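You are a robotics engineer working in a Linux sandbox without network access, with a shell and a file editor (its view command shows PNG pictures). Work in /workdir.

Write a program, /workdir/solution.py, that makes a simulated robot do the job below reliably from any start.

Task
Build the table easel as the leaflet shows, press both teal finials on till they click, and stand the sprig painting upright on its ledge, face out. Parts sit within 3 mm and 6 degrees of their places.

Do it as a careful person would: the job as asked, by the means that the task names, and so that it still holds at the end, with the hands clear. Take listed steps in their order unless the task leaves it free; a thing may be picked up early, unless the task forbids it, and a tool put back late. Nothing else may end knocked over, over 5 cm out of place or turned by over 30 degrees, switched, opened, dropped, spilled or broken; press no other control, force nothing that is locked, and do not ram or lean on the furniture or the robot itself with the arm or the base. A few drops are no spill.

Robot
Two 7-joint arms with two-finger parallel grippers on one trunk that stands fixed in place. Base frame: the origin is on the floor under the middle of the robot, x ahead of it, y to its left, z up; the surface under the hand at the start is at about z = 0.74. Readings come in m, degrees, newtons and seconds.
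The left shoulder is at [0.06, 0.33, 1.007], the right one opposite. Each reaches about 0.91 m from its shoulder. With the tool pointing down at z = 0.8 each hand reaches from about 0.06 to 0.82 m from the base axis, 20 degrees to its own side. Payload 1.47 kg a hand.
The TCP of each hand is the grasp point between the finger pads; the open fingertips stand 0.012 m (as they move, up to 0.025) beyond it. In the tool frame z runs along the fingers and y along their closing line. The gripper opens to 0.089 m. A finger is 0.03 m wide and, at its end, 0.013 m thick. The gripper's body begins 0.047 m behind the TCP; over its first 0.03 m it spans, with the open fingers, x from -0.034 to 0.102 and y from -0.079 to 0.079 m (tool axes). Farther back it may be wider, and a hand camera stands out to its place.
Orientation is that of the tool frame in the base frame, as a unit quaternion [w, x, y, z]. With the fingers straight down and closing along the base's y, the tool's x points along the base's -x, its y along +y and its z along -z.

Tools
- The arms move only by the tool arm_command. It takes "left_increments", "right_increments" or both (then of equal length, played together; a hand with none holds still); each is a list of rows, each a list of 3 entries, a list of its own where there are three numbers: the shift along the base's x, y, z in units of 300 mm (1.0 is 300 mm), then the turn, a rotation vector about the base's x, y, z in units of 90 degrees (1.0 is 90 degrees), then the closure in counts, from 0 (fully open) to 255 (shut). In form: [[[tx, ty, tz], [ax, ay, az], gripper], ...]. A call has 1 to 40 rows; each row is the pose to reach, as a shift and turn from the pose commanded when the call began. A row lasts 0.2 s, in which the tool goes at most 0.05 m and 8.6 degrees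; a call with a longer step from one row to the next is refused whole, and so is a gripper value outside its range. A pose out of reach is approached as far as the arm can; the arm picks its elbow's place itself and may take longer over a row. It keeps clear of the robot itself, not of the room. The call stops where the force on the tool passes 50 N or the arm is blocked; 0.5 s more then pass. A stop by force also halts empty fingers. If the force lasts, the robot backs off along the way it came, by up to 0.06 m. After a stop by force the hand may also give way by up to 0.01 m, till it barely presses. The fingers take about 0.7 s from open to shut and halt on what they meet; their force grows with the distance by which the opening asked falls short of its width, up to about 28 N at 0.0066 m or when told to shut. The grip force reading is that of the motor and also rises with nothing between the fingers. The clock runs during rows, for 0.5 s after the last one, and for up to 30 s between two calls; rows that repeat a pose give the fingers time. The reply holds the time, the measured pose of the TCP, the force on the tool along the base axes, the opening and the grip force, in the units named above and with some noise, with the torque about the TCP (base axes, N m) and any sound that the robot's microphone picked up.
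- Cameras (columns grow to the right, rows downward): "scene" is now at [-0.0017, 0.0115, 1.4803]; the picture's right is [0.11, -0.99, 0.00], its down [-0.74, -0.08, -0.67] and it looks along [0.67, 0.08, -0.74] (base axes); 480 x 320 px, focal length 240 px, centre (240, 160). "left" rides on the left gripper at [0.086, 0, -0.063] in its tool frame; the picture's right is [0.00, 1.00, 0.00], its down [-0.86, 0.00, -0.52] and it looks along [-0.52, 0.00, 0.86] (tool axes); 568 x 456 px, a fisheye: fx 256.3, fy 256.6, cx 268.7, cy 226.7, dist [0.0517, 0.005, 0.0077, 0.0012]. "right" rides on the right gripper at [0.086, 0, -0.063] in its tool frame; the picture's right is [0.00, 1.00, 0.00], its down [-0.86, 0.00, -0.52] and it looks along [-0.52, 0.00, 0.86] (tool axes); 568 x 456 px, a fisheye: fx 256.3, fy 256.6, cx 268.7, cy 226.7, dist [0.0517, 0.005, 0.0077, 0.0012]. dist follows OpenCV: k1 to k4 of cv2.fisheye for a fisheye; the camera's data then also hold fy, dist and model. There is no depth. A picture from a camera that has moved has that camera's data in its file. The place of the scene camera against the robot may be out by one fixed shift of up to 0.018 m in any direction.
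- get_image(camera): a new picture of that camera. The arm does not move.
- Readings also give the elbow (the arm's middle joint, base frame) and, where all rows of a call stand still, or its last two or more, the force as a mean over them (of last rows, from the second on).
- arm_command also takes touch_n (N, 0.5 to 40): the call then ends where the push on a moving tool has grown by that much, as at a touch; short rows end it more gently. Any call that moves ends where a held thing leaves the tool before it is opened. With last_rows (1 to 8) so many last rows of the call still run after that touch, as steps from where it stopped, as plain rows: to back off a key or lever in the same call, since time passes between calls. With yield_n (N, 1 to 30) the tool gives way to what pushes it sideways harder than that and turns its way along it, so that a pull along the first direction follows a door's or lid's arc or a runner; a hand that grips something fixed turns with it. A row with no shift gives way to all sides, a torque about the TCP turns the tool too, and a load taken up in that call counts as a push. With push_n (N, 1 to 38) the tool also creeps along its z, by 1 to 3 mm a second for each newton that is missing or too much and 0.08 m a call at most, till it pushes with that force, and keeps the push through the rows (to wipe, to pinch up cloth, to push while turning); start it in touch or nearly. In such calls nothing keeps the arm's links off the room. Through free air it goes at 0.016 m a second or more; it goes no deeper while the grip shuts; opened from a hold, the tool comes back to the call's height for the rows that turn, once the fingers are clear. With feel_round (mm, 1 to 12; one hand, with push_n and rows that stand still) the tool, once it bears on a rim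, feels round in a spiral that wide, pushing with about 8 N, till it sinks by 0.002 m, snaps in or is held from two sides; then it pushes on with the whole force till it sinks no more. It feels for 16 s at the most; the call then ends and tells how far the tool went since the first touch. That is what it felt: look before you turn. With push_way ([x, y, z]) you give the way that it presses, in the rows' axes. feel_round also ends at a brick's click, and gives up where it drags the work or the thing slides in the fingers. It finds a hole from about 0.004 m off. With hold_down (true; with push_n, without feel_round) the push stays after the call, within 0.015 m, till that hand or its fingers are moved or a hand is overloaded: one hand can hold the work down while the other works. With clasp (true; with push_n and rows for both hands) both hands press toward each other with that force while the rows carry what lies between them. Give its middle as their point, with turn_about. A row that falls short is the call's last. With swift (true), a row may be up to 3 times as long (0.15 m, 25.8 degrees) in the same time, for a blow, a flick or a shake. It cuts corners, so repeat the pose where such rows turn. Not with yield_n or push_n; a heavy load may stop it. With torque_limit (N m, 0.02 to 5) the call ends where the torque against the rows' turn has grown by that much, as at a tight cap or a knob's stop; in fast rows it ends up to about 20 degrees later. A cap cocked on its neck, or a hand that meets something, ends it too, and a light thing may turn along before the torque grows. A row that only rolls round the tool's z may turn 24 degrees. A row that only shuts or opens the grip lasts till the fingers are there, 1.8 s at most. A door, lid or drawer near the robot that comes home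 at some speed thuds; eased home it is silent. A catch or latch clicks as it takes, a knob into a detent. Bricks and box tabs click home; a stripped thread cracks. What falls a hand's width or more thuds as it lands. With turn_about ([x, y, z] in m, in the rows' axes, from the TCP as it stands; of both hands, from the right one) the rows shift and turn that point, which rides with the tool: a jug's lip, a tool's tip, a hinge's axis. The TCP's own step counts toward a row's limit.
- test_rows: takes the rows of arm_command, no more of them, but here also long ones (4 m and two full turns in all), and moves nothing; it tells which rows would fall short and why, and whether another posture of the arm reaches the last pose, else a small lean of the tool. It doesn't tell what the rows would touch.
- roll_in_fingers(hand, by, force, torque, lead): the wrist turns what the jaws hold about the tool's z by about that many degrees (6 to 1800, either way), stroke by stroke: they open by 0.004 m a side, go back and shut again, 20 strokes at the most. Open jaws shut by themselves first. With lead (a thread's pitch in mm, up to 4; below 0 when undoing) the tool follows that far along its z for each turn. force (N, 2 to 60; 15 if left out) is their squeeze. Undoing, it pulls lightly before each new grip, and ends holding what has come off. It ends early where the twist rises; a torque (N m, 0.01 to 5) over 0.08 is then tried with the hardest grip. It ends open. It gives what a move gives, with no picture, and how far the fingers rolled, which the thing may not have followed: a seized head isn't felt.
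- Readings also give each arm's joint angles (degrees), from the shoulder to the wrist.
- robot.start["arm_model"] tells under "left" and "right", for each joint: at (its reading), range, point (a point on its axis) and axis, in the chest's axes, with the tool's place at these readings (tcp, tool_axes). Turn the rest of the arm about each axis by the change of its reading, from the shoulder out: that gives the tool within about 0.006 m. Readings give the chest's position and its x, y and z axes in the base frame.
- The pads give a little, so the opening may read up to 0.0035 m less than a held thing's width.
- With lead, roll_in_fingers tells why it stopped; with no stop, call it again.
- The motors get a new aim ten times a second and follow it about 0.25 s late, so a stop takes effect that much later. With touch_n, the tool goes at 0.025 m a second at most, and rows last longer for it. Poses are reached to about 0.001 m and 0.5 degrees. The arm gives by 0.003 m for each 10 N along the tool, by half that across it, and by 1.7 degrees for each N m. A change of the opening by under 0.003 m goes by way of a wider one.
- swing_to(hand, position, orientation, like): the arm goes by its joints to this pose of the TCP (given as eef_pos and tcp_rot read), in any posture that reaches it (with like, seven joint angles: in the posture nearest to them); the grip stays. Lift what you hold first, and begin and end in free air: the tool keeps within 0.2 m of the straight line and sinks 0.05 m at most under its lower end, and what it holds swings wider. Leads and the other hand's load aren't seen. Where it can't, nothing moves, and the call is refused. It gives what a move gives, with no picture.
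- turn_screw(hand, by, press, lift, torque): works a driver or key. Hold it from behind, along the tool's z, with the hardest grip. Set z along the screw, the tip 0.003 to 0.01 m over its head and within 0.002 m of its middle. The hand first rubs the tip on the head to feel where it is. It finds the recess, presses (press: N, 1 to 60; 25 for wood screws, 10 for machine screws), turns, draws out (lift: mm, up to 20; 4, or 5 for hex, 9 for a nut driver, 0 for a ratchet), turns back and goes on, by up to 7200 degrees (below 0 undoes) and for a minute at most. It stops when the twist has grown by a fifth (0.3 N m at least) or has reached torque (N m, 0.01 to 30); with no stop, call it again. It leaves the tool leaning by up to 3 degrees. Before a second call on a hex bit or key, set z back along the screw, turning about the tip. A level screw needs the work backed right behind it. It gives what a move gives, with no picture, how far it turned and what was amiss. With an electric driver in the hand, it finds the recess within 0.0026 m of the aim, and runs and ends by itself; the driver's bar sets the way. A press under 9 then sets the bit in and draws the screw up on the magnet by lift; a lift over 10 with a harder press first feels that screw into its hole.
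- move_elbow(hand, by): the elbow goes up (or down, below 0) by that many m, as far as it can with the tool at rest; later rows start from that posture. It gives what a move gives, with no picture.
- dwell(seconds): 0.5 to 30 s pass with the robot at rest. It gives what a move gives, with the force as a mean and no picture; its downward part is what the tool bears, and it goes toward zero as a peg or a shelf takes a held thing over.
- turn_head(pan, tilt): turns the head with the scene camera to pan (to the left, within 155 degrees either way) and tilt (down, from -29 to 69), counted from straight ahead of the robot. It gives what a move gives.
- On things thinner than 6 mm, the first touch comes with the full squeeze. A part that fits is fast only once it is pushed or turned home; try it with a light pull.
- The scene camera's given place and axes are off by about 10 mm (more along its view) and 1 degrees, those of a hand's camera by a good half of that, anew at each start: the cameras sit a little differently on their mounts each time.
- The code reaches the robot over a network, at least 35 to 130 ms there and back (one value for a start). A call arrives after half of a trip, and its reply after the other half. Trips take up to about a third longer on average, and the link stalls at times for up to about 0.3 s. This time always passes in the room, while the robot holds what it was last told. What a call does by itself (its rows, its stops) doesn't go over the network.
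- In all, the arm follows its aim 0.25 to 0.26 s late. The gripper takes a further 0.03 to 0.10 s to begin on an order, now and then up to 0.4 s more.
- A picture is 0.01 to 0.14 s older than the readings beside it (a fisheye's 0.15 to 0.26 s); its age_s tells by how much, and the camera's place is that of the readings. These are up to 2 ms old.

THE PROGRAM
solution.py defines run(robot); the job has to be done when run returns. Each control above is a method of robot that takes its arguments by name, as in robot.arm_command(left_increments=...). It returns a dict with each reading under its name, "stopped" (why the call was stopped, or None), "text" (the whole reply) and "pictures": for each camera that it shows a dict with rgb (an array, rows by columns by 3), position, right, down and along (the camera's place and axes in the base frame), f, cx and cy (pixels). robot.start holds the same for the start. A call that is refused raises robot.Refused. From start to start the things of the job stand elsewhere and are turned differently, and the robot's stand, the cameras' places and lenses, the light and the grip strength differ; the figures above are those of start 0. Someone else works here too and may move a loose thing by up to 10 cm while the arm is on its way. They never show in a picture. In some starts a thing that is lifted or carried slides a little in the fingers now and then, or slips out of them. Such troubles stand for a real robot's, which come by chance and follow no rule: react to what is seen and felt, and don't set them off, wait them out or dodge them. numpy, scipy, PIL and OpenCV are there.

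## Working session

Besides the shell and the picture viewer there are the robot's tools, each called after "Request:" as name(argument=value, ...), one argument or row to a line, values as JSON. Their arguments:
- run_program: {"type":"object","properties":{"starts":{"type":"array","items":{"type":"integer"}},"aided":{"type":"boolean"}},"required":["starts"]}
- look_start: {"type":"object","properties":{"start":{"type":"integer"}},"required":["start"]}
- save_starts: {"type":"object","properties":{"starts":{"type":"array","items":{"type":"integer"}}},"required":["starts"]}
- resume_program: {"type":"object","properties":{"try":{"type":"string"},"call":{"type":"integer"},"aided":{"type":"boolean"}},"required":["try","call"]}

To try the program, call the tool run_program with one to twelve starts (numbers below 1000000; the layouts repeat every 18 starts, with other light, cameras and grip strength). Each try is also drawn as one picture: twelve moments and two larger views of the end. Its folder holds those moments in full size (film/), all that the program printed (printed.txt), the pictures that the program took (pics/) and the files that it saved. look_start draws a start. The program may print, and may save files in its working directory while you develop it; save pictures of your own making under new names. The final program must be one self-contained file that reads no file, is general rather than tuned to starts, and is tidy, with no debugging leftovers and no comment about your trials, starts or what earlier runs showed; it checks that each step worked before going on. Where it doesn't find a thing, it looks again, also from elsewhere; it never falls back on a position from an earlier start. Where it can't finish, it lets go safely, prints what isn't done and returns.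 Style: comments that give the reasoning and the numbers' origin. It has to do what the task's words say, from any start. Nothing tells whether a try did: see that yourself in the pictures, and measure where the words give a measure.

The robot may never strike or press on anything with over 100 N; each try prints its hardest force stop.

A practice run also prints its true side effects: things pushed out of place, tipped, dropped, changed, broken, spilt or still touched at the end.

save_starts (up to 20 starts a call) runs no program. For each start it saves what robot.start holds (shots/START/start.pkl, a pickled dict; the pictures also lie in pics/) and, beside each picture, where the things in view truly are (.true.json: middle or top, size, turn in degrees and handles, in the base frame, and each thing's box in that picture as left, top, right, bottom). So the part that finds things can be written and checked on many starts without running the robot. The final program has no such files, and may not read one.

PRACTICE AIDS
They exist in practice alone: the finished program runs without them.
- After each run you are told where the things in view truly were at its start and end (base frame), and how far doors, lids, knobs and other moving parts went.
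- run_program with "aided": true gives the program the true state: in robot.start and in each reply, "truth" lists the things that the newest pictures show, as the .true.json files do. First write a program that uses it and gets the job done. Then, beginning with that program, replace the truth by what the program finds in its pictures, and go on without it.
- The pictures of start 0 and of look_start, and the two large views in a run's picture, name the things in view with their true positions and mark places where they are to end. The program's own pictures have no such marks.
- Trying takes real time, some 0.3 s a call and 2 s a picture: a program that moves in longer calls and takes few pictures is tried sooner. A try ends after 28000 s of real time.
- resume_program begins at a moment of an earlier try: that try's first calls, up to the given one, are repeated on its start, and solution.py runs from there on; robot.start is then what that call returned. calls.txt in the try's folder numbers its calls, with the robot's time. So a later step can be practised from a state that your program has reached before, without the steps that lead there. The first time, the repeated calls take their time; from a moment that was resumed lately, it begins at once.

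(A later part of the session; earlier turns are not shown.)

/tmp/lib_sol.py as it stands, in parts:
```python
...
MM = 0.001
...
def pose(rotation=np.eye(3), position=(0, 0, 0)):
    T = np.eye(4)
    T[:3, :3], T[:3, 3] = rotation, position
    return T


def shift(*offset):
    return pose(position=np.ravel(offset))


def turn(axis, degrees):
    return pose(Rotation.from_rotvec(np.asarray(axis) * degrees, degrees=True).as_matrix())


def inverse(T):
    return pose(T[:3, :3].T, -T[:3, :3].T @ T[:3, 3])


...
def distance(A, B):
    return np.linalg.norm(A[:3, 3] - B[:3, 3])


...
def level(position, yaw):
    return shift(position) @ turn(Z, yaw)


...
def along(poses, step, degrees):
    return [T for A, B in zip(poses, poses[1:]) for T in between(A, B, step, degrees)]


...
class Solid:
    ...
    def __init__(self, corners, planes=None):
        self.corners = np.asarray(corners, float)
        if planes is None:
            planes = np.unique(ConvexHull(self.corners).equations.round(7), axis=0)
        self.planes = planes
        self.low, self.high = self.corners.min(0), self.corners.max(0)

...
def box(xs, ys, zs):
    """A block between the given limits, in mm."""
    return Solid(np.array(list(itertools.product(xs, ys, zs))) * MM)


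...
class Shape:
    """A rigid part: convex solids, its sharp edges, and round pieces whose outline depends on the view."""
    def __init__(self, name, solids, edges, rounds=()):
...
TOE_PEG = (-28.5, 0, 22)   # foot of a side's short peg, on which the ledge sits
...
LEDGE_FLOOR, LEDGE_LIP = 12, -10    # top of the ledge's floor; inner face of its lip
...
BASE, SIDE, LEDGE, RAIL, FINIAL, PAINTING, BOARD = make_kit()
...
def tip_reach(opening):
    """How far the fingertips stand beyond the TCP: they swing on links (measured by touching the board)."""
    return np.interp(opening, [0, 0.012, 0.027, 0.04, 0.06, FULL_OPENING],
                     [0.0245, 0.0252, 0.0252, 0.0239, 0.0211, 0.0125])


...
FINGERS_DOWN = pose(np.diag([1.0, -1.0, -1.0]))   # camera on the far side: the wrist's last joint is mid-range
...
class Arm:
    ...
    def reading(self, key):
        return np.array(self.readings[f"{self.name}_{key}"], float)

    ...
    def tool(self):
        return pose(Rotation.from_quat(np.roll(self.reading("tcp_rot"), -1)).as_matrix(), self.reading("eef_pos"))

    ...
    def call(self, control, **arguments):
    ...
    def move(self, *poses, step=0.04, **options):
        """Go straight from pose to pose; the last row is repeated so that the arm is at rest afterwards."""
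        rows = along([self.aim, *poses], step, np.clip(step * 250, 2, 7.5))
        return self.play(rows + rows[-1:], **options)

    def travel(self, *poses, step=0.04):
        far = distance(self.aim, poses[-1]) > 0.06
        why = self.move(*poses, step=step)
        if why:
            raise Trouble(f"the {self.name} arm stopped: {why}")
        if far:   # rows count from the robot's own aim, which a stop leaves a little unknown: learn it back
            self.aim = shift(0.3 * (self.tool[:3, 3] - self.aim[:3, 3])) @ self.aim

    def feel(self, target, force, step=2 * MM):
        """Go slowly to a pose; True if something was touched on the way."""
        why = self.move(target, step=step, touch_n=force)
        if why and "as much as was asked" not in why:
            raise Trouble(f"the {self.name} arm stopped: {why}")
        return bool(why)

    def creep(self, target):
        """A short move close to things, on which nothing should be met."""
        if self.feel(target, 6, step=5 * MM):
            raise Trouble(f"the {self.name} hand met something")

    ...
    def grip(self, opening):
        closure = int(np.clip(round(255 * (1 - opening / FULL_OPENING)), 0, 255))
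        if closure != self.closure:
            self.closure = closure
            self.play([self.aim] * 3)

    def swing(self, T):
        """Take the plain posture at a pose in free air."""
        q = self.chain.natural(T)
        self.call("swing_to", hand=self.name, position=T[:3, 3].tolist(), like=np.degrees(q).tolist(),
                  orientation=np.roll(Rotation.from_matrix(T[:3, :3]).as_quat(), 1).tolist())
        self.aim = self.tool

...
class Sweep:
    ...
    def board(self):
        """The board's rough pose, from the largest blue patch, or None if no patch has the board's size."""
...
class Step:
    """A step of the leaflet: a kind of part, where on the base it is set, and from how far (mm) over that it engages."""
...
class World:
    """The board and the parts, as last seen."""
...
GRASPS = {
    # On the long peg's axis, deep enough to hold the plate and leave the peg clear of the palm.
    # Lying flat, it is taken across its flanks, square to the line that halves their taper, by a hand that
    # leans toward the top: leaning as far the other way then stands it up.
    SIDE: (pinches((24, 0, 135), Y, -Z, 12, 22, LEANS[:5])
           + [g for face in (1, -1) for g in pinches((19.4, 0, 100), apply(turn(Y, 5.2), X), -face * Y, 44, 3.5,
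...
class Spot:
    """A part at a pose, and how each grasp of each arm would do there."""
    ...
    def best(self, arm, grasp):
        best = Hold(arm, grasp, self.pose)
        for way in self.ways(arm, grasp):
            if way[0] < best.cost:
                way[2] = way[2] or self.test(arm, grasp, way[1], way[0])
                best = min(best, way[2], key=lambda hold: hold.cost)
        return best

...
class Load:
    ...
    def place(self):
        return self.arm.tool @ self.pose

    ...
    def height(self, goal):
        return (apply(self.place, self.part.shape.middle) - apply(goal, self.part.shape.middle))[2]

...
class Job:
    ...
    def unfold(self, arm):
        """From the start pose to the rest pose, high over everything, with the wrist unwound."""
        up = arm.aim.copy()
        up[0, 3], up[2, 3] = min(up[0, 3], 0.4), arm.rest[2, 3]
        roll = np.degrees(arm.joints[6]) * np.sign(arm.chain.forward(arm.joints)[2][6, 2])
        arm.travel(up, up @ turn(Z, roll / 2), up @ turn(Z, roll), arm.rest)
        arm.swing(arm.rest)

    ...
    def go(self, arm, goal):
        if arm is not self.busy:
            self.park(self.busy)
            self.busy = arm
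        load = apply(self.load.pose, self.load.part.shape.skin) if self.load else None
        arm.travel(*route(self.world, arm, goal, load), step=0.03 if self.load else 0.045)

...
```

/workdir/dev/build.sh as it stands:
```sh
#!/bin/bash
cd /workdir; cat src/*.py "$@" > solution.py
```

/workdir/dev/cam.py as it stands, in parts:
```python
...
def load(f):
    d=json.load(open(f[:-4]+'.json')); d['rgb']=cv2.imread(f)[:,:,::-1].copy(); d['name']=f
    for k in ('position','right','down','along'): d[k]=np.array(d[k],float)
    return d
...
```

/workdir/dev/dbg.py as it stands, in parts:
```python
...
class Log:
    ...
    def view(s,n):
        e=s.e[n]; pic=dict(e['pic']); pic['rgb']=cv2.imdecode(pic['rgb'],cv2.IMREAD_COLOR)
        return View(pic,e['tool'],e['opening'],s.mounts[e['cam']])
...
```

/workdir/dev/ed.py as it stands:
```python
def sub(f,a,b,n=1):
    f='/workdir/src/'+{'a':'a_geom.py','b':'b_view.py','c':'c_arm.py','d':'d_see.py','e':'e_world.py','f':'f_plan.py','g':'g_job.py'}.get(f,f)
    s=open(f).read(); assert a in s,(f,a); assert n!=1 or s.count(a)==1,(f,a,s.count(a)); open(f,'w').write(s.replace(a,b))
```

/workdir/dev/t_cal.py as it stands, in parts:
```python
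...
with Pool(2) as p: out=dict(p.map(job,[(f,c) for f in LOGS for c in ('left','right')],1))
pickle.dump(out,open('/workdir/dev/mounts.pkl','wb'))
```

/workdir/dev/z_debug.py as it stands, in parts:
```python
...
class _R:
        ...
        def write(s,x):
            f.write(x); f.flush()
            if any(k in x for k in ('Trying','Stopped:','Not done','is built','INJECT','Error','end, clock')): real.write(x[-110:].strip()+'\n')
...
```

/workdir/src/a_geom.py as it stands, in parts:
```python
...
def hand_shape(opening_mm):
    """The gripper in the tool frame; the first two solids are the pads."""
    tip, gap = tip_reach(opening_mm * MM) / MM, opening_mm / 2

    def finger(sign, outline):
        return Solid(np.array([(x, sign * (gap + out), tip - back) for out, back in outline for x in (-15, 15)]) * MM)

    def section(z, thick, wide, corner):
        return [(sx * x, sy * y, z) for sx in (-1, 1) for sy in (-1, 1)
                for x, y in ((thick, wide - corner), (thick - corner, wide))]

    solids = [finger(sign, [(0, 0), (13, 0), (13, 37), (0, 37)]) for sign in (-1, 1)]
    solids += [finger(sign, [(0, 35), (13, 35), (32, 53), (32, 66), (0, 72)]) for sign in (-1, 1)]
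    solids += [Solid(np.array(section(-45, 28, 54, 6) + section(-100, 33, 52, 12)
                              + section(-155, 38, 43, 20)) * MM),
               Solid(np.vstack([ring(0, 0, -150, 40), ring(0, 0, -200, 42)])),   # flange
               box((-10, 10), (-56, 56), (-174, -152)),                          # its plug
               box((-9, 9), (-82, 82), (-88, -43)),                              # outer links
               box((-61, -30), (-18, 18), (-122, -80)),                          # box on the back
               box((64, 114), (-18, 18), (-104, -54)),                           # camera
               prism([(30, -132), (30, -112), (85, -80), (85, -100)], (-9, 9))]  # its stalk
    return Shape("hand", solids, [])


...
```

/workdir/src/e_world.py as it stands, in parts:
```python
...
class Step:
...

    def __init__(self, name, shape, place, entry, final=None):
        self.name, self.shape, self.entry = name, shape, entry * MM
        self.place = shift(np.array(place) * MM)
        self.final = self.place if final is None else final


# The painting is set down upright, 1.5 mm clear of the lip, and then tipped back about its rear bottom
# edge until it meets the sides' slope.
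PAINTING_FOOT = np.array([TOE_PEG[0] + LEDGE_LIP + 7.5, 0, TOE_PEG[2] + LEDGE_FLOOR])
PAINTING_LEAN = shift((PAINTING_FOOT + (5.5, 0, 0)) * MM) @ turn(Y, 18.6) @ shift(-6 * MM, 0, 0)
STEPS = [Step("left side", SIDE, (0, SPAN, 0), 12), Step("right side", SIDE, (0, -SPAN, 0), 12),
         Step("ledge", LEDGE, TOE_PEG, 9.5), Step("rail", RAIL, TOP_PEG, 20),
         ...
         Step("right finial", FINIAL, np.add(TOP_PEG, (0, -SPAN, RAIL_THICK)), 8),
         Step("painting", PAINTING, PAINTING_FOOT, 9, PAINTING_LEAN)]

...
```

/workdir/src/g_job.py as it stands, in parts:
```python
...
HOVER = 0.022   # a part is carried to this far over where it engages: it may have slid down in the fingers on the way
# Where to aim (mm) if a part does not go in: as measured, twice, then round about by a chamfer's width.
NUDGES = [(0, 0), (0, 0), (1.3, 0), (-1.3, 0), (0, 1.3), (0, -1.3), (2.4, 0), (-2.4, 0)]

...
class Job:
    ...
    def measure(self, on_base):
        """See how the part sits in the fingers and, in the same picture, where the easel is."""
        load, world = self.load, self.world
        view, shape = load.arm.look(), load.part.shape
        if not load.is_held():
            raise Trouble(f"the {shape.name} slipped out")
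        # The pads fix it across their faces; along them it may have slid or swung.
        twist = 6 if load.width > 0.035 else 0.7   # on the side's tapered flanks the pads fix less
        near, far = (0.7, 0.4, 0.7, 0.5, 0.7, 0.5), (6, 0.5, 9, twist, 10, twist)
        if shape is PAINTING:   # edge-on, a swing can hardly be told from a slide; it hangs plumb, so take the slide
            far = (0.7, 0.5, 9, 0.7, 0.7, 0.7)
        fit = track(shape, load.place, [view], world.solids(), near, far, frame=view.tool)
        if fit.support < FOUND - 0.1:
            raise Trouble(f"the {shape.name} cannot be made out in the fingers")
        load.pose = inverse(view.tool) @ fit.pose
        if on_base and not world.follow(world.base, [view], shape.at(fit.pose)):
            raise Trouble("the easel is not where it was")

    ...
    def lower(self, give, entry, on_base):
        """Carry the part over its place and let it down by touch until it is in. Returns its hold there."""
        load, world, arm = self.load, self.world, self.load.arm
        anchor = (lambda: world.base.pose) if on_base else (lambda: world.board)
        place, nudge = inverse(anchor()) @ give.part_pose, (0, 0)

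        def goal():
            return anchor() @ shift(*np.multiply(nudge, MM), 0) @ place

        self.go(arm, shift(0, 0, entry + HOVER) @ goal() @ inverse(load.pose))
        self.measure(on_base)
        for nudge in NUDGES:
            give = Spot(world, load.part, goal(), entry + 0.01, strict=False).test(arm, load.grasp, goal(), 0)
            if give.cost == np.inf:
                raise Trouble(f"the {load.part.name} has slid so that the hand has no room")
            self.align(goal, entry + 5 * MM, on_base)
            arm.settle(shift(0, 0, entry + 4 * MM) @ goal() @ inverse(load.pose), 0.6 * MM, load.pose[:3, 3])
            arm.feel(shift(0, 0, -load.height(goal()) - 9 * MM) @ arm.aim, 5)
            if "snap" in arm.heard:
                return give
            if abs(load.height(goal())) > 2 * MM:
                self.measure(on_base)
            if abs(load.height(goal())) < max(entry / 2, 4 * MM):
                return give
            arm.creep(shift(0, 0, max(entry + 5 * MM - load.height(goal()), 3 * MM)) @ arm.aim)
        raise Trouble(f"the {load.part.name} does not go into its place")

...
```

```bash
cd /workdir; cat dev/t11.py; cat dev/t13.py; grep -vE "track base|truth:" runs/024_start28/log.txt | sed -n 26,110p | cut -c1-170
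```

```text
from data import *
class R: pass
def world_from_start(i):
    import json
    th={}
    for f in glob.glob(f'../runs/0*_start{i}/log.pkl'):
        TP=true_poses(f); w=World([T for s,T in TP if s is BOARD][0])
        for p in w.parts:
            k=[j for j,(s,T) in enumerate(TP) if s is p.shape][0]; p.pose=TP.pop(k)[1]
        return w
LEAN=shift(-31.0*MM,0,34*MM)
STEPS=[(SIDE,shift(0,.042,0)),(SIDE,shift(0,-.042,0)),(LEDGE,shift(np.array(TOE_PEG)*MM)),(RAIL,shift(np.array(TOP_PEG)*MM)),(FINIAL,shift(.024,.042,.162)),(FINIAL,shift(.024,-.042,.162)),(PAINTING,LEAN)]
r=R(); r.start=pickle.load(open('../shots/0/start.pkl','rb')); rd=dict(r.start)
arms=[Arm(r,rd,n) for n in ('left','right')]
for i in range(18):
    w=world_from_start(i)
    if w is None: continue
    line=f'{i}:'; t0=time.time()
    for sh,rel in STEPS:
        goal=w.base.pose@rel
        p=min([p for p in w.parts if p.shape is sh and p.seat is None],key=lambda p:distance(p.pose,goal))
        t=transfer(arms,Spot(w,p,p.pose),Spot(w,p,goal,0.045))
        if t: line+=f' {sh.name} {t[0].arm.name[0]} {t[0].cost:.1f}/{t[1].cost:.1f} lean{180-tilt(t[0].tool):.0f} |'
        else: line+=f' {sh.name} NONE |'
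        p.pose=goal; p.seat=rel
    print(line,f'{time.time()-t0:.1f}s',flush=True)
from data import *
M=pickle.load(open('mounts.pkl','rb'))
for f in LOGS[:int(sys.argv[2])][int(sys.argv[1]):]:
    TP=true_poses(f); B=[T for s,T in TP if s is BOARD][0]; t0=time.time()
    sc=views(f,'scene')
    sw=Sweep(sc,ground_grid((0.15,-0.75),(1.0,0.75),Sweep.STEP)+0.746*Z)
    rough=sw.board(); line=f.split('/')[-2]+f' rough {None if rough is None else ((rough[:3,3]-B[:3,3])*1000).round()} {heading(rough):.1f}'
    V=views(f,'left','high',M[f,'left'])+views(f,'right','high',M[f,'right'])
    fit=locate(BOARD,rough,V,[],(28,20,0.7,0.1,0.1,2))
    line+=f' board {fit.support:.2f} {((fit.pose[:3,3]-B[:3,3])*1000).round(1)} {heading(fit.pose):.2f} t={time.time()-t0:.1f}'
    w=World(level(fit.pose[:3,3],heading(fit.pose))); w.search(w.parts,V)
    t1=time.time()
    for p in w.parts[4:]:
        if p.pose is not None: w.confirm(p,p.pose,V)
    line+=f' conf {time.time()-t1:.1f}'
    for p in w.parts:
        if p.pose is None: line+=f' | {p.name} LOST'; continue
        d,a=min(misfit(p.shape,p.pose,T) for s,T in TP if s is p.shape)
        line+=f' | {p.name[:3]} {d*1000:.1f} {a:.1f}'
    print(line,f't={time.time()-t0:.1f}',flush=True)
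[511s c63 p21]   gripped w=12.3 dq=[-19.   1.  20.  -0.  -7.   0.   5.]
[516s c64 p21] INJECT drop of side at row 5/8 [531.9 -41.7 891.7]
Trying again: injected drop.
[523s c66 p21]   recover
[523s c66 p21]   release
[527s c68 p21]   audit
[561s c75 p24]     track side s=0.77 n=664 d=[-0.  -0.   0.4] r=[-0.1  0.1  0.1] err [0.  0.1 0.5] yaw 0.2
[562s c75 p24]   find
[595s c81 p27]   search 
      side [520.9 -77.8 770.1] tilt 90 err [-0.3 -0.1  0.1] yaw -11.8
[618s c85 p29]   confirm side True 0.75 tilt 90 head -14 err [-0.2  0.2  0.1] yaw -11.7
[618s c85 p29] STEP right side
[618s c85 p29]   regrasp
[621s c85 p29]   pick side left at [563.7  15.  789.9] lean 0 roll 77 grasp [ 19.4 -19.8 100. ] open 62 cost 1.2
[644s c89 p30]     track side s=0.79 n=201 d=[-0.6  0.   0.1] r=[ 0.1 -0.   0. ] 
[653s c92 p31]     track side s=0.77 n=173 d=[-0.3  0.   0.3] r=[ 0.1 -0.  -0. ] 
[658s c94 p31]   gripped w=45.2 dq=[-17.   2.  20.  -1. -16.   2.  10.]
[662s c95 p31]   set_down
[677s c97 p32]     track side in hand s=0.73 n=152 d=[ 0.8  0.7 -0.5] r=[-0.8 -0.3 -0.5] err [-0.1 -0.6  0.6] yaw 69.2
[687s c99 p33]     track side in hand s=0.78 n=152 d=[0.1 0.1 0. ] r=[-0.1  0.  -0.1] err [-0.3 -0.1  0.6] yaw -61.1
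[694s c101 p33]     feel 5N -> True short by [-0.4  0.7  9.8] F=[-0.8  0.7  0.2] 
[694s c101 p33]   release
[698s c103 p33] STEP right side
[699s c103 p33]   pick side right at [484.9 315.8 776.2] lean 30 roll 17 grasp [ 19.8 -24.2 104.7] open 62 cost 1.2
[715s c108 p34]   confirm side True 0.86 tilt 90 head 135 err [-0.5 -0.5  0. ] yaw 14.9
[723s c111 p35]     track side s=0.78 n=223 d=[-0.3  0.1 -0.1] r=[-0.1  0.  -0. ] 
[725s c112 p35]   gripped w=41.9 dq=[-158. -124.  147.   -2.   55.    5.  -31.]
[754s c115 p36]     track side in hand s=0.75 n=206 d=[-0.6  0.4  1.7] r=[-1.5 -1.3 -1.2] err [ 0.3 -0.8  1. ] yaw 1.9
[763s c117 p37]     track side in hand s=0.76 n=206 d=[ 0.1 -0.   0.1] r=[-0. -0.  0.] err [-0.1 -0.6  0.6] yaw 1.9
[772s c120 p37]     feel 5N -> True short by [ 0.2  0.9 20.8] F=[-0.8  0.   0.9] 
[777s c121 p38]     track side in hand s=0.77 n=187 d=[-0.  0.  0.] r=[-0. -0. -0.] err [ 0.1 -0.3 -0.1] yaw 2.1
[789s c124 p39]     track side in hand s=0.76 n=206 d=[-0.  -0.   0.1] r=[-0.  -0.1 -0. ] err [ 0.5 -0.   0.8] yaw 2.0
[794s c125 p39]     feel 5N -> True short by [ 0.2  0.8 20.1] F=[-0.9 -0.5  0.6] 
[799s c126 p40]     track side in hand s=0.79 n=187 d=[ 0.1  0.  -0. ] r=[-0.   0.2  0. ] err [-0.3  0.1 -0. ] yaw 2.1
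[809s c129 p41]     track side in hand s=0.76 n=206 d=[-0.1 -0.   0.1] r=[-0.  -0.2 -0. ] err [ 0.3 -0.6  0.2] yaw 2.0
[819s c133 p41]     feel 5N -> True short by [-0.2 -0.2 21.7] F=[-0.8  0.2 -0.4] 
[824s c134 p42]     track side in hand s=0.78 n=188 d=[ 0.3  0.  -0.2] r=[-0.   0.6  0. ] err [-0.2 -0.5  0.2] yaw 2.1
[834s c137 p43]     track side in hand s=0.75 n=205 d=[-0.  0.  0.] r=[0. 0. 0.] err [-0.4 -0.9 -0. ] yaw 2.1
[842s c139 p43]     feel 5N -> True short by [ 0.4  0.5 20.1] F=[ 0.7  0.1 -0.2] 
[846s c140 p44]     track side in hand s=0.79 n=185 d=[0.1 0.  0. ] r=[-0.   0.4  0. ] err [-0.1 -0.7  0.1] yaw 1.5
[857s c143 p45]     track side in hand s=0.77 n=205 d=[-0.1 -0.   0.1] r=[ 0.  -0.1 -0. ] err [ 0.4 -0.5  0.5] yaw 1.6
[869s c148 p45]     feel 5N -> True short by [-0.5  0.6 19.8] F=[0.3 0.2 1.3] 
[874s c149 p46]     track side in hand s=0.77 n=184 d=[ 0.3  0.  -0.2] r=[-0.   0.8  0. ] err [-0.  -0.3  0.5] yaw 1.1
[888s c152 p47]     track side in hand s=0.76 n=204 d=[-0.1 -0.   0.1] r=[-0.1 -0.1 -0.1] err [-0.4 -0.7  0.3] yaw 1.9
[902s c157 p47]     feel 5N -> True short by [ 0.   1.1 21.7] F=[-0.2  0.2  0.8] 
[908s c158 p48]     track side in hand s=0.77 n=185 d=[ 0.2 -0.  -0.1] r=[0.  0.6 0. ] err [-0.1  0.1 -0.1] yaw 1.1
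[918s c161 p49]     track side in hand s=0.74 n=204 d=[-0.1 -0.   0.1] r=[-0. -0. -0.] err [-0.3 -0.4  0.1] yaw 1.1
[922s c162 p49]     feel 5N -> True short by [ 0.1 -0.2 21.4] F=[-0.6 -0.7  1.3] 
[927s c163 p50]     track side in hand s=0.78 n=185 d=[ 0.1  0.  -0.1] r=[0.1 0.4 0.1] err [ 0.1 -0.8 -0.1] yaw 1.0
[938s c166 p51]     track side in hand s=0.74 n=204 d=[-0.2 -0.   0.1] r=[-0.1 -0.  -0.1] err [ 0.5 -0.4  0.3] yaw 1.3
[951s c171 p51]     feel 5N -> True short by [-0.5  0.3 20.9] F=[ 0.1 -0.3  0.5] 
[957s c172 p52]     track side in hand s=0.78 n=187 d=[ 0.2  0.  -0. ] r=[0.1 0.3 0.1] err [ 0.3 -0.3  0.3] yaw 1.0
Trying again: the side does not go into its place.
[963s c173 p52]   recover
[967s c174 p53]     track side in hand s=0.74 n=204 d=[-0.1  0.   0.1] r=[-0.1 -0.2 -0.1] err [ 0.1 -0.8  0.5] yaw 1.1
[967s c174 p53]   set_down
[977s c176 p54]     track side in hand s=0.81 n=204 d=[ 0.   0.  -0.1] r=[ 0.1 -0.   0. ] err [ 0.3 -0.7  0.3] yaw 1.0
[985s c178 p55]     track side in hand s=0.80 n=204 d=[-0. -0.  0.] r=[-0.  0. -0.] err [-0.4  0.2 -0. ] yaw 1.0
[994s c181 p55]     feel 5N -> True short by [-0.2 -0.5  9.7] F=[0.1 0.1 0.7] 
[994s c181 p55]   release
[999s c183 p55]   audit
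[1031s c190 p58]     track side s=0.78 n=633 d=[-0.  -0.1  0.3] r=[-0.1  0.  -0. ] err [0.2 0.  0.7] yaw -0.0
[1031s c190 p58] STEP right side
[1031s c190 p58]   pick side right at [ 556.2 -140.   900.2] lean 0 roll 21 grasp [ 24.    0.  138.2] open 30 cost 0.0
[1041s c193 p59]   confirm side True 0.72 tilt 0 head -1 err [-0.8 -0.2  0.1] yaw 0.1
[1051s c196 p60]     track side s=0.83 n=151 d=[0.3 0.2 0. ] r=[-0.  -0.  -0.2] 
[1054s c197 p60]   gripped w=12.2 dq=[-58.  18.  68.  -2. -35.   8.  23.]
[1069s c200 p61]     track side in hand s=0.82 n=105 d=[0.1 0.3 0.1] r=[0.  0.1 0. ] err [-0.6 -0.5  0.7] yaw -0.3
[1082s c202 p62]     track side in hand s=0.84 n=106 d=[ 0.  -0.  -0.1] r=[-0. -0.  0.] err [-0.3 -0.5  0.4] yaw -0.3
[1091s c204 p62]     feel 5N -> True short by [-0.2 -0.1 19.5] F=[ 0.1  0.3 -1.2] 
[1095s c205 p63]     track side in hand s=0.84 n=105 d=[0.  0.  0.1] r=[-0.1  0.   0. ] err [-0.6 -0.6  0.4] yaw -0.3
[1107s c208 p64]     track side in hand s=0.86 n=105 d=[ 0.  -0.  -0.1] r=[ 0. -0.  0.] err [-0.5 -0.4  0.2] yaw -0.3
[1119s c212 p64]     feel 5N -> True short by [ 0.6 -0.  19.6] F=[ 0.4 -0.6 -0.2] 
[1124s c213 p65]     track side in hand s=0.85 n=105 d=[-0. -0.  0.] r=[ 0. -0.  0.] err [-0.5 -0.2  0.1] yaw 0.0
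[1138s c216 p66]     track side in hand s=0.85 n=105 d=[ 0. -0.  0.] r=[0. 0. 0.] err [-0.6  0.1  0.2] yaw 0.0
[1153s c221 p66]     feel 5N -> True short by [ 0.7 -0.7 21.1] F=[ 0.4 -0.1  1.3] 
[1158s c222 p67]     track side in hand s=0.86 n=105 d=[-0.  0.  0.] r=[-0. -0.  0.] err [-0.6 -0.2  0.4] yaw -0.3
[1170s c225 p68]     track side in hand s=0.85 n=105 d=[ 0.   0.  -0.1] r=[ 0. -0. -0.] err [-0.3  0.2  0.6] yaw -0.3
[1190s c230 p68]     feel 5N -> True short by [ 0.9 -0.6  8.5] F=[-0.1  0.5  0.6] 
[1190s c230 p68]   release
[1199s c233 p69]     track side s=0.71 n=129 d=[-0.2 -0.   0.2] r=[ 0.1  0.  -0. ] err [ 0.1 -0.3  0.3] yaw -0.4
[1199s c233 p69] STEP ledge
[1199s c233 p69]   pick ledge left at [703.1 273.6 773.7] lean 0 roll 115 grasp [-3.5  0.  27.7] open 45 cost 0.4
[1222s c238 p70]   confirm ledge True 0.82 0.50 0.49 0.55 0.42 0.52 0.34 0.49 tilt 0 head -30 err [-0.5  0.3  0.5] yaw 0.2
[1231s c241 p71]     track ledge s=0.61 n=269 d=[0.  0.  0.6] r=[ 0.  -0.  -0.2] 
```

```bash
cd /workdir; for f in runs/02[0-4]*/; do g=$f/log.txt; [ -f $g ] || g=$f/printed.txt; echo -n "$(basename $f): "; grep -E "STEP|feel 5N|set_down" $g | sed -E 's/.*STEP (left |right )?(...).*/|\2/; s/.*set_down.*/sd/; s/.*short by \[ *(\S+) +(\S+) +([^] ]+).*/\3/' | tr '\n' ' '; echo; done; grep -E "track base" runs/024_start28/log.txt | sed -n 8,40p | cut -c1-120
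```

```text
020_start0: 
021_start0: 
022_start0: |sid 6.4 |sid sd 4.2 |sid 5. |led 5.6 |pai 3.6 0.8 
023_start1: |sid 10.9 |sid 9.5 |led 10.3 |rai 9.4 |fin 17.7 13.6 27.3 28.9 sd sd sd sd sd sd sd sd sd 
023_start2: 
023_start3: |sid 9.6 |sid 9.2 |led 9.9 |rai 9.5 |fin 10.4 |fin |fin 9.7 |pai 13.5 0.6 
023_start4: |sid |sid 36.3 34.9 35.4 sd sd sd sd sd sd sd sd sd sd sd sd sd sd sd sd sd sd sd sd sd sd sd sd sd sd sd sd sd sd sd sd sd sd sd sd sd 
024_start18: |sid 9. |sid 10.1 |led 9.2 |rai 10.3 |fin 9.6 |fin 9.4 |pai 16.8 17.1 19.5 20.7 sd 10.2 |pai 16.6 19.7 22. sd 29.2 28.1 38.5 39.4 41.8 44.6 sd sd 
024_start19: |sid |sid |sid |sid |sid 
024_start20: |sid 9.1 |sid 9.2 |led |led 
024_start21: |sid 10.2 |sid 8.7 |led 9.6 |rai 10.7 |fin 9.1 |fin 10.4 |pai 14.8 13.7 0.5 
024_start22: |sid 10.7 |sid 20.2 10.2 |led |led |led 
024_start23: |sid 11.2 |sid 9.8 |led 10.9 |rai 8.7 |fin |fin 9.8 |fin 8.7 |pai 14.4 13.5 -0.1 
024_start24: |sid 10.7 |sid 9.1 |led |led sd 8.7 |led 9. |rai 11.1 |fin 9.3 |fin |fin 
024_start25: |sid 10.4 |sid |sid sd 10. |sid sd 9.3 |sid 10.6 |led 17.9 17.5 18.3 10.8 |rai |rai 9.6 |fin 10.7 |fin |fin 8.3 |pai 
024_start26: |sid sd 8.1 |sid 9.9 |sid |sid sd sd |sid |sid |sid |sid |sid |sid 
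024_start27: |sid 
024_start28: |sid 9.8 |sid |sid sd 9.8 |sid 20.8 20.1 21.7 20.1 19.8 21.7 21.4 20.9 sd 9.7 |sid 19.5 19.6 21.1 8.5 |led |led 10.1 |rai 
024_start29: |sid 18.8 9.7 |sid 9.4 |led 10.7 |rai |rai 9.5 |fin 10.4 |fin |fin |fin |fin |fin 
[789s c124 p39]     track base s=0.90 n=103 d=[ 0.1 -0.   0.3] r=[-0.  0. -0.] 
[799s c126 p40]     track base s=0.90 n=124 d=[-0.2  0.2 -0.2] r=[ 0.  0. -0.] 
[809s c129 p41]     track base s=0.91 n=94 d=[ 0.1 -0.4 -0. ] r=[ 0.  0. -0.] 
[824s c134 p42]     track base s=0.94 n=103 d=[0.1 0.6 0.1] r=[0. 0. 0.] 
[834s c137 p43]     track base s=0.88 n=99 d=[-0.5 -0.4 -0.2] r=[ 0.  -0.  -0.1] 
[847s c140 p44]     track base s=0.91 n=123 d=[0.6 0.1 0.1] r=[-0.   0.  -0.1] 
[857s c143 p45]     track base s=0.90 n=91 d=[-0.5 -0.   0.2] r=[-0.   0.   0.1] 
[875s c149 p46]     track base s=0.89 n=122 d=[-0.1 -0.1 -0.2] r=[ 0. -0.  0.] 
[889s c152 p47]     track base s=0.91 n=93 d=[ 0.1 -0.   0.2] r=[-0.   0.  -0.1] 
[908s c158 p48]     track base s=0.94 n=103 d=[ 0.3  0.3 -0.2] r=[ 0.  -0.   0.1] 
[918s c161 p49]     track base s=0.92 n=82 d=[ 0.  -0.1  0.1] r=[-0.   0.  -0.1] 
[927s c163 p50]     track base s=0.91 n=90 d=[-0.  -0.4 -0.2] r=[ 0. -0.  0.] 
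[938s c166 p51]     track base s=0.86 n=95 d=[ 0.  -0.1  0. ] r=[-0.  -0.   0.1] 
[957s c172 p52]     track base s=0.90 n=95 d=[0.3 0.1 0. ] r=[-0. -0.  0.] 
[1031s c190 p58]     track base s=0.79 n=1551 d=[0.5 0.1 0.4] r=[-0.  0.  0.] 
[1070s c200 p61]     track base s=0.82 n=491 d=[-0.3  0.4 -0.1] r=[-0.1  0.  -0.2] 
[1083s c202 p62]     track base s=0.80 n=467 d=[-0.5 -0.1 -0.3] r=[-0.  0.  0.] 
[1095s c205 p63]     track base s=0.81 n=465 d=[-0.1 -0.1  0.1] r=[-0.1 -0.  -0.1] 
[1107s c208 p64]     track base s=0.82 n=468 d=[ 0.4 -0.1  0.1] r=[-0.  -0.1  0.1] 
[1125s c213 p65]     track base s=0.82 n=466 d=[-0.5 -0.1  0.1] r=[-0.1  0.  -0.1] 
[1139s c216 p66]     track base s=0.81 n=467 d=[ 0.3  0.1 -0.3] r=[ 0.  -0.   0.1] 
[1158s c222 p67]     track base s=0.82 n=464 d=[-0.2  0.3  0.2] r=[-0.  -0.1  0. ] 
[1172s c225 p68]     track base s=0.82 n=469 d=[-0.  -0.4 -0.1] r=[-0.   0.  -0.1] 
[1199s c233 p69]     track base s=0.74 n=641 d=[ 0.   0.3 -0. ] r=[ 0.1  0.1 -0.2] 
[1288s c254 p74]     track base s=0.73 n=2183 d=[ 0.2 -0.1  0.5] r=[0.  0.1 0.1] 
[1390s c274 p82]     track base s=0.78 n=279 d=[-0.1  0.5 -0.2] r=[-0.  -0.   0.2] 
[1400s c276 p83]     track base s=0.73 n=254 d=[-0.2 -0.1 -0.2] r=[-0.  -0.  -0.1] 
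[1420s c282 p84]     track base s=0.72 n=670 d=[-0.  -0.3 -0.1] r=[0.3 0.1 0.1] 
[1503s c302 p89]     track base s=0.60 n=2588 d=[ 0.5 -0.2  0.5] r=[-0.1  0.2  0.1] 
```

```bash
cd /workdir; rm -rf /tmp/src_v2; cp -r src /tmp/src_v2; cat > /tmp/e1.py <<'E'
import sys; sys.path.insert(0,'/workdir/dev')
from ed import sub
# A: finger links
sub('a','''               box((-9, 9), (-82, 82), (-88, -43)),                              # outer links''',
'''               box((-9, 9), (-82, 82), (-88, -50)),                              # outer links''')
sub('a','''    return Shape("hand", solids, [])''','''    # The link that carries each finger reaches lower and farther out than it looks (found by touch).
    solids += [box((-8, 8), (sign * gap, sign * min(gap + 44, 80)), (tip - 72, tip - 35.5 - 0.4 * gap))
               for sign in (-1, 1)]
    return Shape("hand", solids, [])''')
# D: painting
sub('e','''    def __init__(self, name, shape, place, entry, final=None):
        self.name, self.shape, self.entry = name, shape, entry * MM
        self.place = shift(np.array(place) * MM)
        self.final = self.place if final is None else final


# The painting is set down upright, 1.5 mm clear of the lip, and then tipped back about its rear bottom
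# edge until it meets the sides' slope.
PAINTING_FOOT = np.array([TOE_PEG[0] + LEDGE_LIP + 7.5, 0, TOE_PEG[2] + LEDGE_FLOOR])
PAINTING_LEAN = shift((PAINTING_FOOT + (5.5, 0, 0)) * MM) @ turn(Y, 18.6) @ shift(-6 * MM, 0, 0)
''','''    def __init__(self, name, shape, foot, entry):
        self.name, self.shape, self.entry = name, shape, entry * MM
        self.place = self.final = shift(np.array(foot) * MM)
        if shape is PAINTING:
            # It is set down on its front bottom edge, leaning forward so that the hand clears the rail,
            # and then tipped back about its rear bottom edge until it meets the sides' slope.
            self.final = self.place @ shift(5.5 * MM, 0, 0) @ turn(Y, 18.6) @ shift(-6 * MM, 0, 0)
            self.place = self.place @ shift(-5 * MM, 0, 0) @ turn(Y, -6) @ shift(5 * MM, 0, 0)


PAINTING_FOOT = (TOE_PEG[0] + LEDGE_LIP + 7.5, 0, TOE_PEG[2] + LEDGE_FLOOR)   # 1.5 mm clear of the lip
''')
sub('e','Step("painting", PAINTING, PAINTING_FOOT, 9, PAINTING_LEAN)]','Step("painting", PAINTING, PAINTING_FOOT, 9)]')
sub('g','''        load.pose = inverse(view.tool) @ fit.pose
''','''        if shape is not PAINTING or distance(fit.pose, load.place) > 3 * MM:   # less would be the fit's own error
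            load.pose = inverse(view.tool) @ fit.pose
''')
sub('g','''            if abs(load.height(goal())) < max(entry / 2, 4 * MM):''','''            if abs(load.height(goal())) < (0.75 * entry if load.part.shape is PAINTING else max(entry / 2, 4 * MM)):''')
sub('g','''# Where to aim (mm) if a part does not go in: as measured, twice, then round about by a chamfer's width.
NUDGES = [(0, 0), (0, 0), (1.3, 0), (-1.3, 0), (0, 1.3), (0, -1.3), (2.4, 0), (-2.4, 0)]''',
'''# Where to aim (x and y in mm, turn) if a part does not go in: as measured, twice, then round about, in steps
# as wide as the play of a tab in its slot.
NUDGES = [(0, 0, 0), (0, 0, 0), (-1.1, 0, 0), (1.1, 0, 0), (0, 1, 0), (0, -1, 0), (0, 0, 1.5), (0, 0, -1.5),
          (2.2, 0, 0), (-2.2, 0, 0)]''')
sub('g','''        place, nudge = inverse(anchor()) @ give.part_pose, (0, 0)

        def goal():
            return anchor() @ shift(*np.multiply(nudge, MM), 0) @ place
''','''        place, nudge = inverse(anchor()) @ give.part_pose, NUDGES[0]

        def goal():
            return anchor() @ level(place[:3, 3] + np.r_[nudge[:2], 0] * MM, nudge[2]) @ pose(place[:3, :3])
''')
E
python /tmp/e1.py; cat > dev/z_x.py <<'E'

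np.set_printoptions(precision=1,suppress=True,linewidth=200)
_SH={'easel side':SIDE,'easel ledge':LEDGE,'easel top rail':RAIL,'sprig painting':PAINTING,'teal finial':FINIAL,'easel base':BASE}
def _world(truth):
    b=[t for t in truth if t['name']=='easel base'][0]['centre']
    w=World(shift(b[0]+0.06,b[1],0.746)); free=list(w.parts)
    for t in sorted(truth,key=lambda t:-t['centre'][1]):
        if t['name'] in _SH:
            p=[p for p in free if p.shape is _SH[t['name']]][0]; free.remove(p)
            p.pose=level(t['centre'],t['yaw']+90)@shift(-p.shape.middle); p.sure=True
    return w
def _pk(job,tag,name='painting'):
    r=job.robot.get_image(camera='scene'); a=job.busy
    o=[t for t in r['truth'] if name in t['name']]
    print(tag,[(np.array(t['centre'])*1000,t['yaw'],t.get('tilt')) for t in o],'tool',a.tool[:3,3]*1000,'aim',a.aim[:3,3]*1000,'F',a.reading('ft_force'),f'w {a.opening*1000:.1f}',flush=True)
    return o[0] if o else None
def run(robot):
    job=Job(robot); job.world=w=_world(robot.start['truth'])
    print([(p.name,p.pose is not None) for p in w.parts])
    for a in job.arms: job.unfold(a)
    a=job.arms[0]
    # out of reach
    far=shift(0.42,-0.1,0)@a.aim; rows=along([a.aim,far],0.04,7)
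    inc=[[((T[:3,3]-a.aim[:3,3])/0.3).tolist(),[0,0,0],0] for T in rows]
    r=a.call('arm_command',left_increments=inc); print('FAR',far[:3,3]*1000,r['stopped'],r['text'][:700]); print(a.tool[:3,3]*1000,np.degrees(a.joints))
    a.aim=a.tool
    r=a.call('arm_command',left_increments=[[[0,0,0],[0,0,0],0]]*2); print('HOLD',r['stopped'],r['text'][:200]); print(a.tool[:3,3]*1000)
    why=a.move(a.rest); print('BACK',why,a.readings['text'][:300],a.tool[:3,3]*1000,np.degrees(a.joints))
    a.swing(a.rest); print(a.tool[:3,3]*1000,np.degrees(a.joints))
    # lay the painting flat
    p=w.parts[3]; a=job.arms[1]; hold=min((Spot(w,p,p.pose).best(a,g) for g in GRASPS[PAINTING][:2]),key=lambda h:h.cost)
    job.go(a,hold.tool@shift(0,0,-hold.back)); a.grip(hold.opening); a.creep(hold.tool); a.grip(0); a.creep(shift(0,0,0.05)@a.aim)
    tgt=shift(w.board[:3,3]+(-0.03,-0.30,0)-p.pose[:3,3]+(0,0,0.025))@hold.tool
    a.travel(shift(-0.1,0,0)@a.aim,tgt,step=0.02); a.travel(pose((turn(Y,10)@a.aim)[:3,:3],a.aim[:3,3])); a.grip(0.06); a.travel(shift(0,0,0.05)@a.aim)
    _pk(job,'dropped')
E
dev/build.sh dev/z_x.py; python - <<'E'
import json,glob
for i in range(18):
    d=json.load(open(f'/workdir/shots/{i}/pics/000_scene.true.json'))
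    print(i,[(t['name'].split()[-1][:4],int(t['centre'][0]*1000),int(t['centre'][1]*1000)) for t in d if t['name'].split()[-1] in('base','ledge','rail','finial','painting')],len([t for t in d if 'side' in t['name']]))
E
```

```text
Traceback (most recent call last):
  File "<stdin>", line 4, in <module>
TypeError: string indices must be integers, not 'str'
```

```bash
cd /workdir; python - <<'E'
import json,glob
for i in range(18):
    d=json.load(open(f'/workdir/shots/{i}/pics/000_scene.true.json')); d=d['things']
    print(i,[(t['name'].split()[-1][:4],int(t['centre'][0]*1000),int(t['centre'][1]*1000)) for t in d if t['name'].split()[-1] in('base','ledge','rail','finial','painting')],len([t for t in d if 'side' in t['name']]))
E
```

```text
0 [('ledg', 713, 400), ('rail', 713, -35), ('pain', 717, -180), ('fini', 758, 296), ('fini', 489, 62), ('base', 582, 100)] 2
1 [('ledg', 680, 302), ('rail', 700, 168), ('pain', 667, -180), ('fini', 471, 228), ('fini', 724, -5), ('base', 532, 100)] 2
2 [('ledg', 568, 464), ('rail', 620, -12), ('pain', 617, -130), ('fini', 553, 277), ('fini', 545, -136), ('base', 482, 150)] 2
3 [('ledg', 537, 320), ('rail', 731, 261), ('pain', 667, -330), ('fini', 519, 62), ('fini', 744, -318), ('base', 532, -50)] 2
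4 [('ledg', 312, 273), ('rail', 628, 192), ('pain', 567, -330), ('fini', 497, 212), ('fini', 352, -385), ('base', 432, -50)] 2
5 [('ledg', 458, 278), ('rail', 671, -51), ('pain', 667, -280), ('fini', 735, 240), ('fini', 630, -213)] 2
6 [('ledg', 650, 185), ('rail', 348, 164), ('pain', 617, -180), ('fini', 349, 350), ('fini', 579, -55), ('base', 482, 100)] 2
7 [('ledg', 569, 517), ('rail', 500, 11), ('pain', 667, -130), ('fini', 669, 239), ('fini', 393, 11), ('base', 532, 150)] 2
8 [('ledg', 445, 393), ('rail', 411, -20), ('pain', 567, -180), ('fini', 318, 104), ('fini', 431, -176), ('base', 432, 100)] 2
9 [('ledg', 481, 373), ('rail', 668, -33), ('pain', 617, -280), ('fini', 353, 70), ('fini', 613, -158), ('base', 482, 0)] 2
10 [('ledg', 703, 274), ('rail', 669, 23), ('pain', 667, -230), ('fini', 442, 84), ('fini', 527, -254), ('base', 532, 50)] 2
11 [('ledg', 570, 445), ('rail', 586, 154), ('pain', 567, -180), ('fini', 410, 338), ('fini', 548, -96), ('base', 432, 100)] 2
12 [('ledg', 671, 363), ('rail', 618, -12), ('pain', 617, -230), ('fini', 540, 363), ('fini', 370, -277), ('base', 482, 50)] 2
13 [('ledg', 587, 325), ('rail', 535, -186), ('pain', 617, -180), ('fini', 466, 405), ('fini', 578, 89), ('base', 482, 100)] 2
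14 [('ledg', 726, 285), ('rail', 748, 137), ('pain', 717, -280), ('fini', 612, 230), ('fini', 450, -300)] 2
15 [('ledg', 643, 441), ('rail', 598, 42), ('pain', 617, -130), ('fini', 602, 320), ('fini', 417, 26), ('base', 482, 150)] 2
16 [('ledg', 591, 350), ('rail', 678, 32), ('pain', 667, -280), ('fini', 473, 347), ('fini', 476, -116), ('base', 532, 0)] 2
17 [('ledg', 623, 445), ('rail', 720, 148), ('pain', 667, -130), ('fini', 418, 201), ('fini', 589, -107), ('base', 532, 150)] 2
```

Request:
run_program(
  starts=[1],
  aided=true,
)

```text
start 1: the program ran to its end; ended at 46 s after 18 calls; force stops 0; side effects: none; picture: runs/028_start1/film.png
truly, at the start (base frame, m): easel side middle [0.531, 0.29, 0.841], turned -90.0 degrees; easel side middle [0.532, -0.09, 0.841], turned -90.0 degrees; easel ledge middle [0.68, 0.302, 0.756], turned 34.0 degrees; easel top rail middle [0.7, 0.168, 0.752], turned -94.0 degrees; sprig painting middle [0.667, -0.18, 0.801], turned -90.0 degrees; teal finial middle [0.471, 0.228, 0.757], turned 158.0 degrees; teal finial middle [0.724, -0.005, 0.757], turned -130.0 degrees; easel base middle [0.532, 0.1, 0.755], turned -90.0 degrees; blue project board middle [0.592, 0.1, 0.754], turned -90.0 degrees
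truly, at the end (base frame, m): easel side middle [0.531, 0.29, 0.841], turned -90.0 degrees; easel side middle [0.532, -0.09, 0.841], turned -90.0 degrees; easel ledge middle [0.68, 0.302, 0.756], turned 34.0 degrees; easel top rail middle [0.7, 0.168, 0.752], turned -94.0 degrees; sprig painting middle [0.598, -0.202, 0.763], turned -90.0 degrees; teal finial middle [0.471, 0.228, 0.757], turned 158.0 degrees; teal finial middle [0.724, -0.005, 0.757], turned -130.0 degrees; blue project board middle [0.592, 0.1, 0.754], turned -90.0 degrees; easel base middle [0.532, 0.1, 0.755], turned -90.0 degrees; table easel leaflet middle [0.862, 0.1, 0.873], turned -90.0 degrees
[('base', True), ('side', True), ('side', True), ('painting', True), ('rail', True), ('ledge', True), ('finial', True), ('finial', True)]
FAR [ 750.   420.  1099.5] None clock: 21.3
left_eef_pos: [0.6788, 0.4358, 1.1012]
left_tcp_rot: [-0.001, 0.966, 0.257, 0.0]
left_ft_force: [-0.2, 0.1, -0.1]
left_wrist_torque: [-0.03, 0.0, 0.0]
left_width: 0.089
left_grasp_force: 0.0
left_joint angles: [-12.1, 49.2, 11.5, 21.3, -9.3, 109.9, 22.1]
left_elbow: [0.312, 0.3727, 1.16]
left hand out of reach, approached as far as the arm can: row 10 (row 10: the arm is stretched; short by 0.033 m and 0.0 degrees)
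right_eef_pos: [0.3301, -0.5202, 1.0997]
right_tcp_rot: [0.0, 0.966, -0.258, 0.0]
right_ft_force: [0.8, 0.3, 0.1]
right_wrist_torque: [-0.02, 0.03, 0.0]
right_width: 0.0891
right_grasp_force: 0.0
right_joint angles: [-35.4, -28.2, 0.2, 121.7, 0.1, 86.5, -5.4]
right_elb
[ 678.8  435.8 1101.2] [-12.1  49.2  11.5  21.3  -9.3 109.9  22.1]
HOLD None clock: 22.2
left_eef_pos: [0.6787, 0.436, 1.1013]
left_tcp_rot: [-0.001, 0.966, 0.257, 0.0]
left_ft_force: [-0.6, -0.3, 0.5]
left_mean force: [-0.2, -0.18, -0.18]
left_wrist_torque: [-0.03, -0.02, 0.0
[ 678.7  436.  1101.3]
BACK None clock: 25.3
left_eef_pos: [0.329, 0.5186, 1.0994]
left_tcp_rot: [-0.001, 0.965, 0.261, 0.0]
left_ft_force: [-0.5, -0.1, -0.8]
left_wrist_torque: [0.03, -0.01, 0.01]
left_width: 0.089
left_grasp_force: 0.0
left_joint angles: [-32.3, -28.6, -1.9, 122.0, -1.0, 86.5, -3.7]
left_elbow: [-0.022, 0.2789, 1 [ 329.   518.6 1099.4] [-32.3 -28.6  -1.9 122.   -1.   86.5  -3.7]
[ 330.4  519.6 1099.9] [-34.1 -28.3  -0.6 121.8  -0.4  86.4  -4.4]
dropped [(array([ 598., -202.,  763.]), -90.0, 13)] tool [ 562.5 -198.9  930. ] aim [ 562.1 -200.3  929.9] F [ 0.9  1.1 -1.2] w 59.9
```

View /workdir/runs/028_start1/film.png

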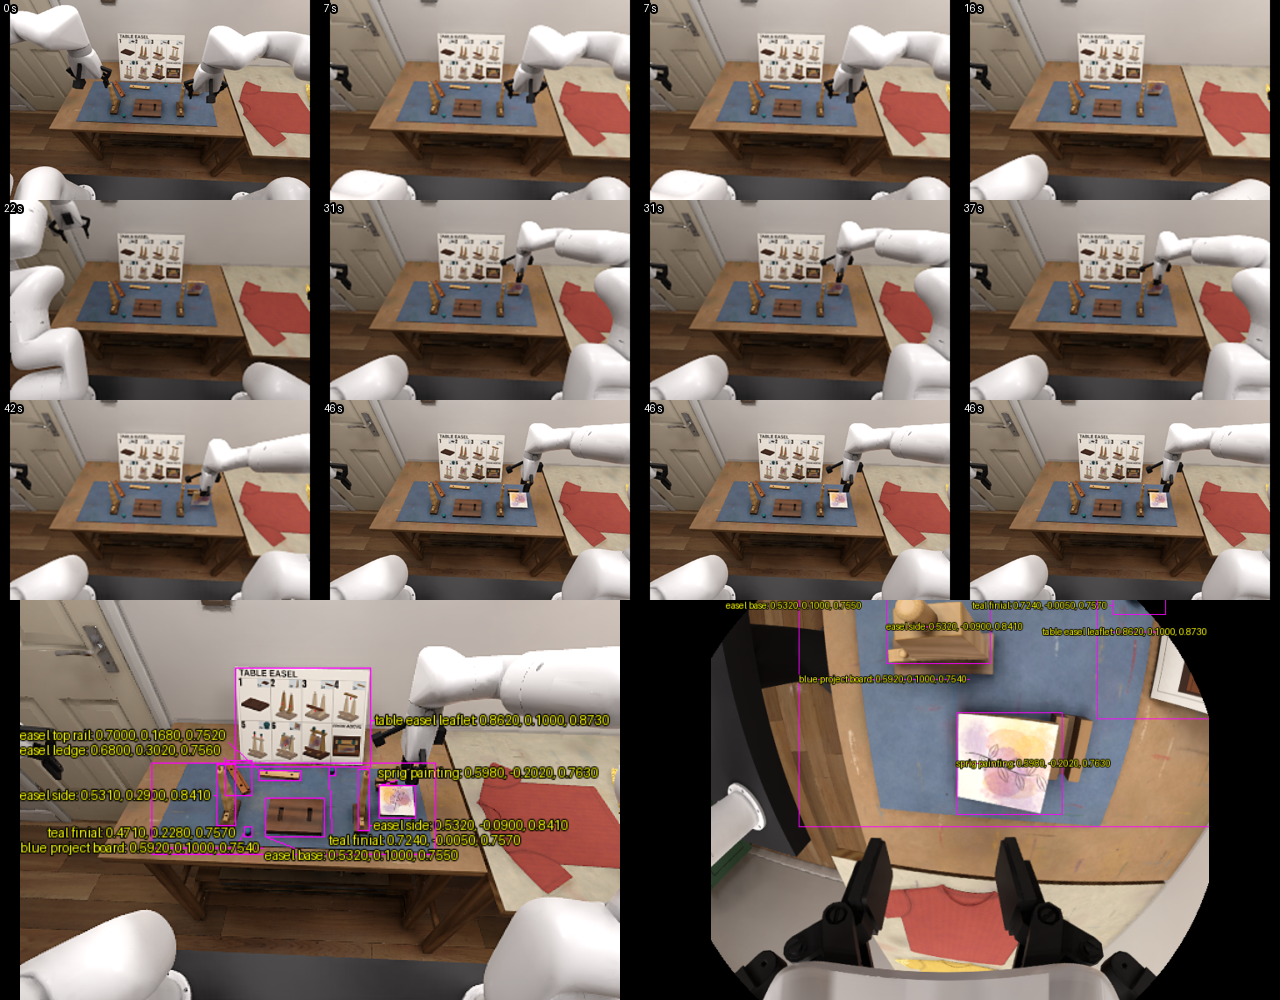

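```bash
cd /workdir; python - <<'E'
s=open('dev/z_x.py').read(); i=s.index('def run(robot)'); open('dev/z_h.py','w').write(s[:i])
E
cat > dev/z_x.py <<'E'
def run(robot):
    job=Job(robot); a=job.busy=job.arms[1]; a.closure=83
    t=_pk(job,'start'); c=np.array(t['centre'])
    def at(p,yaw): return level(p,yaw)@FINGERS_DOWN
    # drag: fingers spread along y
    a.travel(at((c[0]-0.015,c[1],0.93),0)); a.grip(0.05)
    a.travel(at((c[0]-0.015,c[1],0.815),0)); print(a.feel(shift(0,0,-0.05)@a.aim,3)); _pk(job,'touch')
    why=a.move(shift(-0.04,-0.01,-0.004)@a.aim,step=0.004,push_n=4); print(why); a.aim=a.tool; _pk(job,'dragged')
    why=a.move(pose((turn(Z,30)@a.aim)[:3,:3],a.aim[:3,3]+(0,-0.03,0)),step=0.004,push_n=4); a.aim=a.tool; print(why); _pk(job,'turned')
    a.travel(shift(0,0,0.04)@a.aim); t=_pk(job,'off'); c=np.array(t['centre']); yaw=t['yaw']+90
    # push the top edge (far) with a rising finger
    F=level((c[0],c[1],0.746),yaw); a.grip(0)
    for slope in (0.3,0.15):
        T=F@shift(0.051+0.015+0.006,0,0.002+tip_reach(0))@FINGERS_DOWN
        a.travel(shift(0,0,0.04)@T); a.creep(T); _pk(job,'beside')
        for k in range(3):
            d=np.array([-0.008,0,0.008*slope*(k>0)]); a.travel(shift(F[:3,:3]@d)@a.aim,step=0.002); t=_pk(job,f'push {slope} {k}')
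        a.travel(shift(0,0,0.04)@a.aim); t=_pk(job,'off'); c=np.array(t['centre']); F=level((c[0],c[1],0.746),t['yaw']+90)
E
dev/build.sh dev/z_h.py dev/z_x.py
```

```text
(no output)
```

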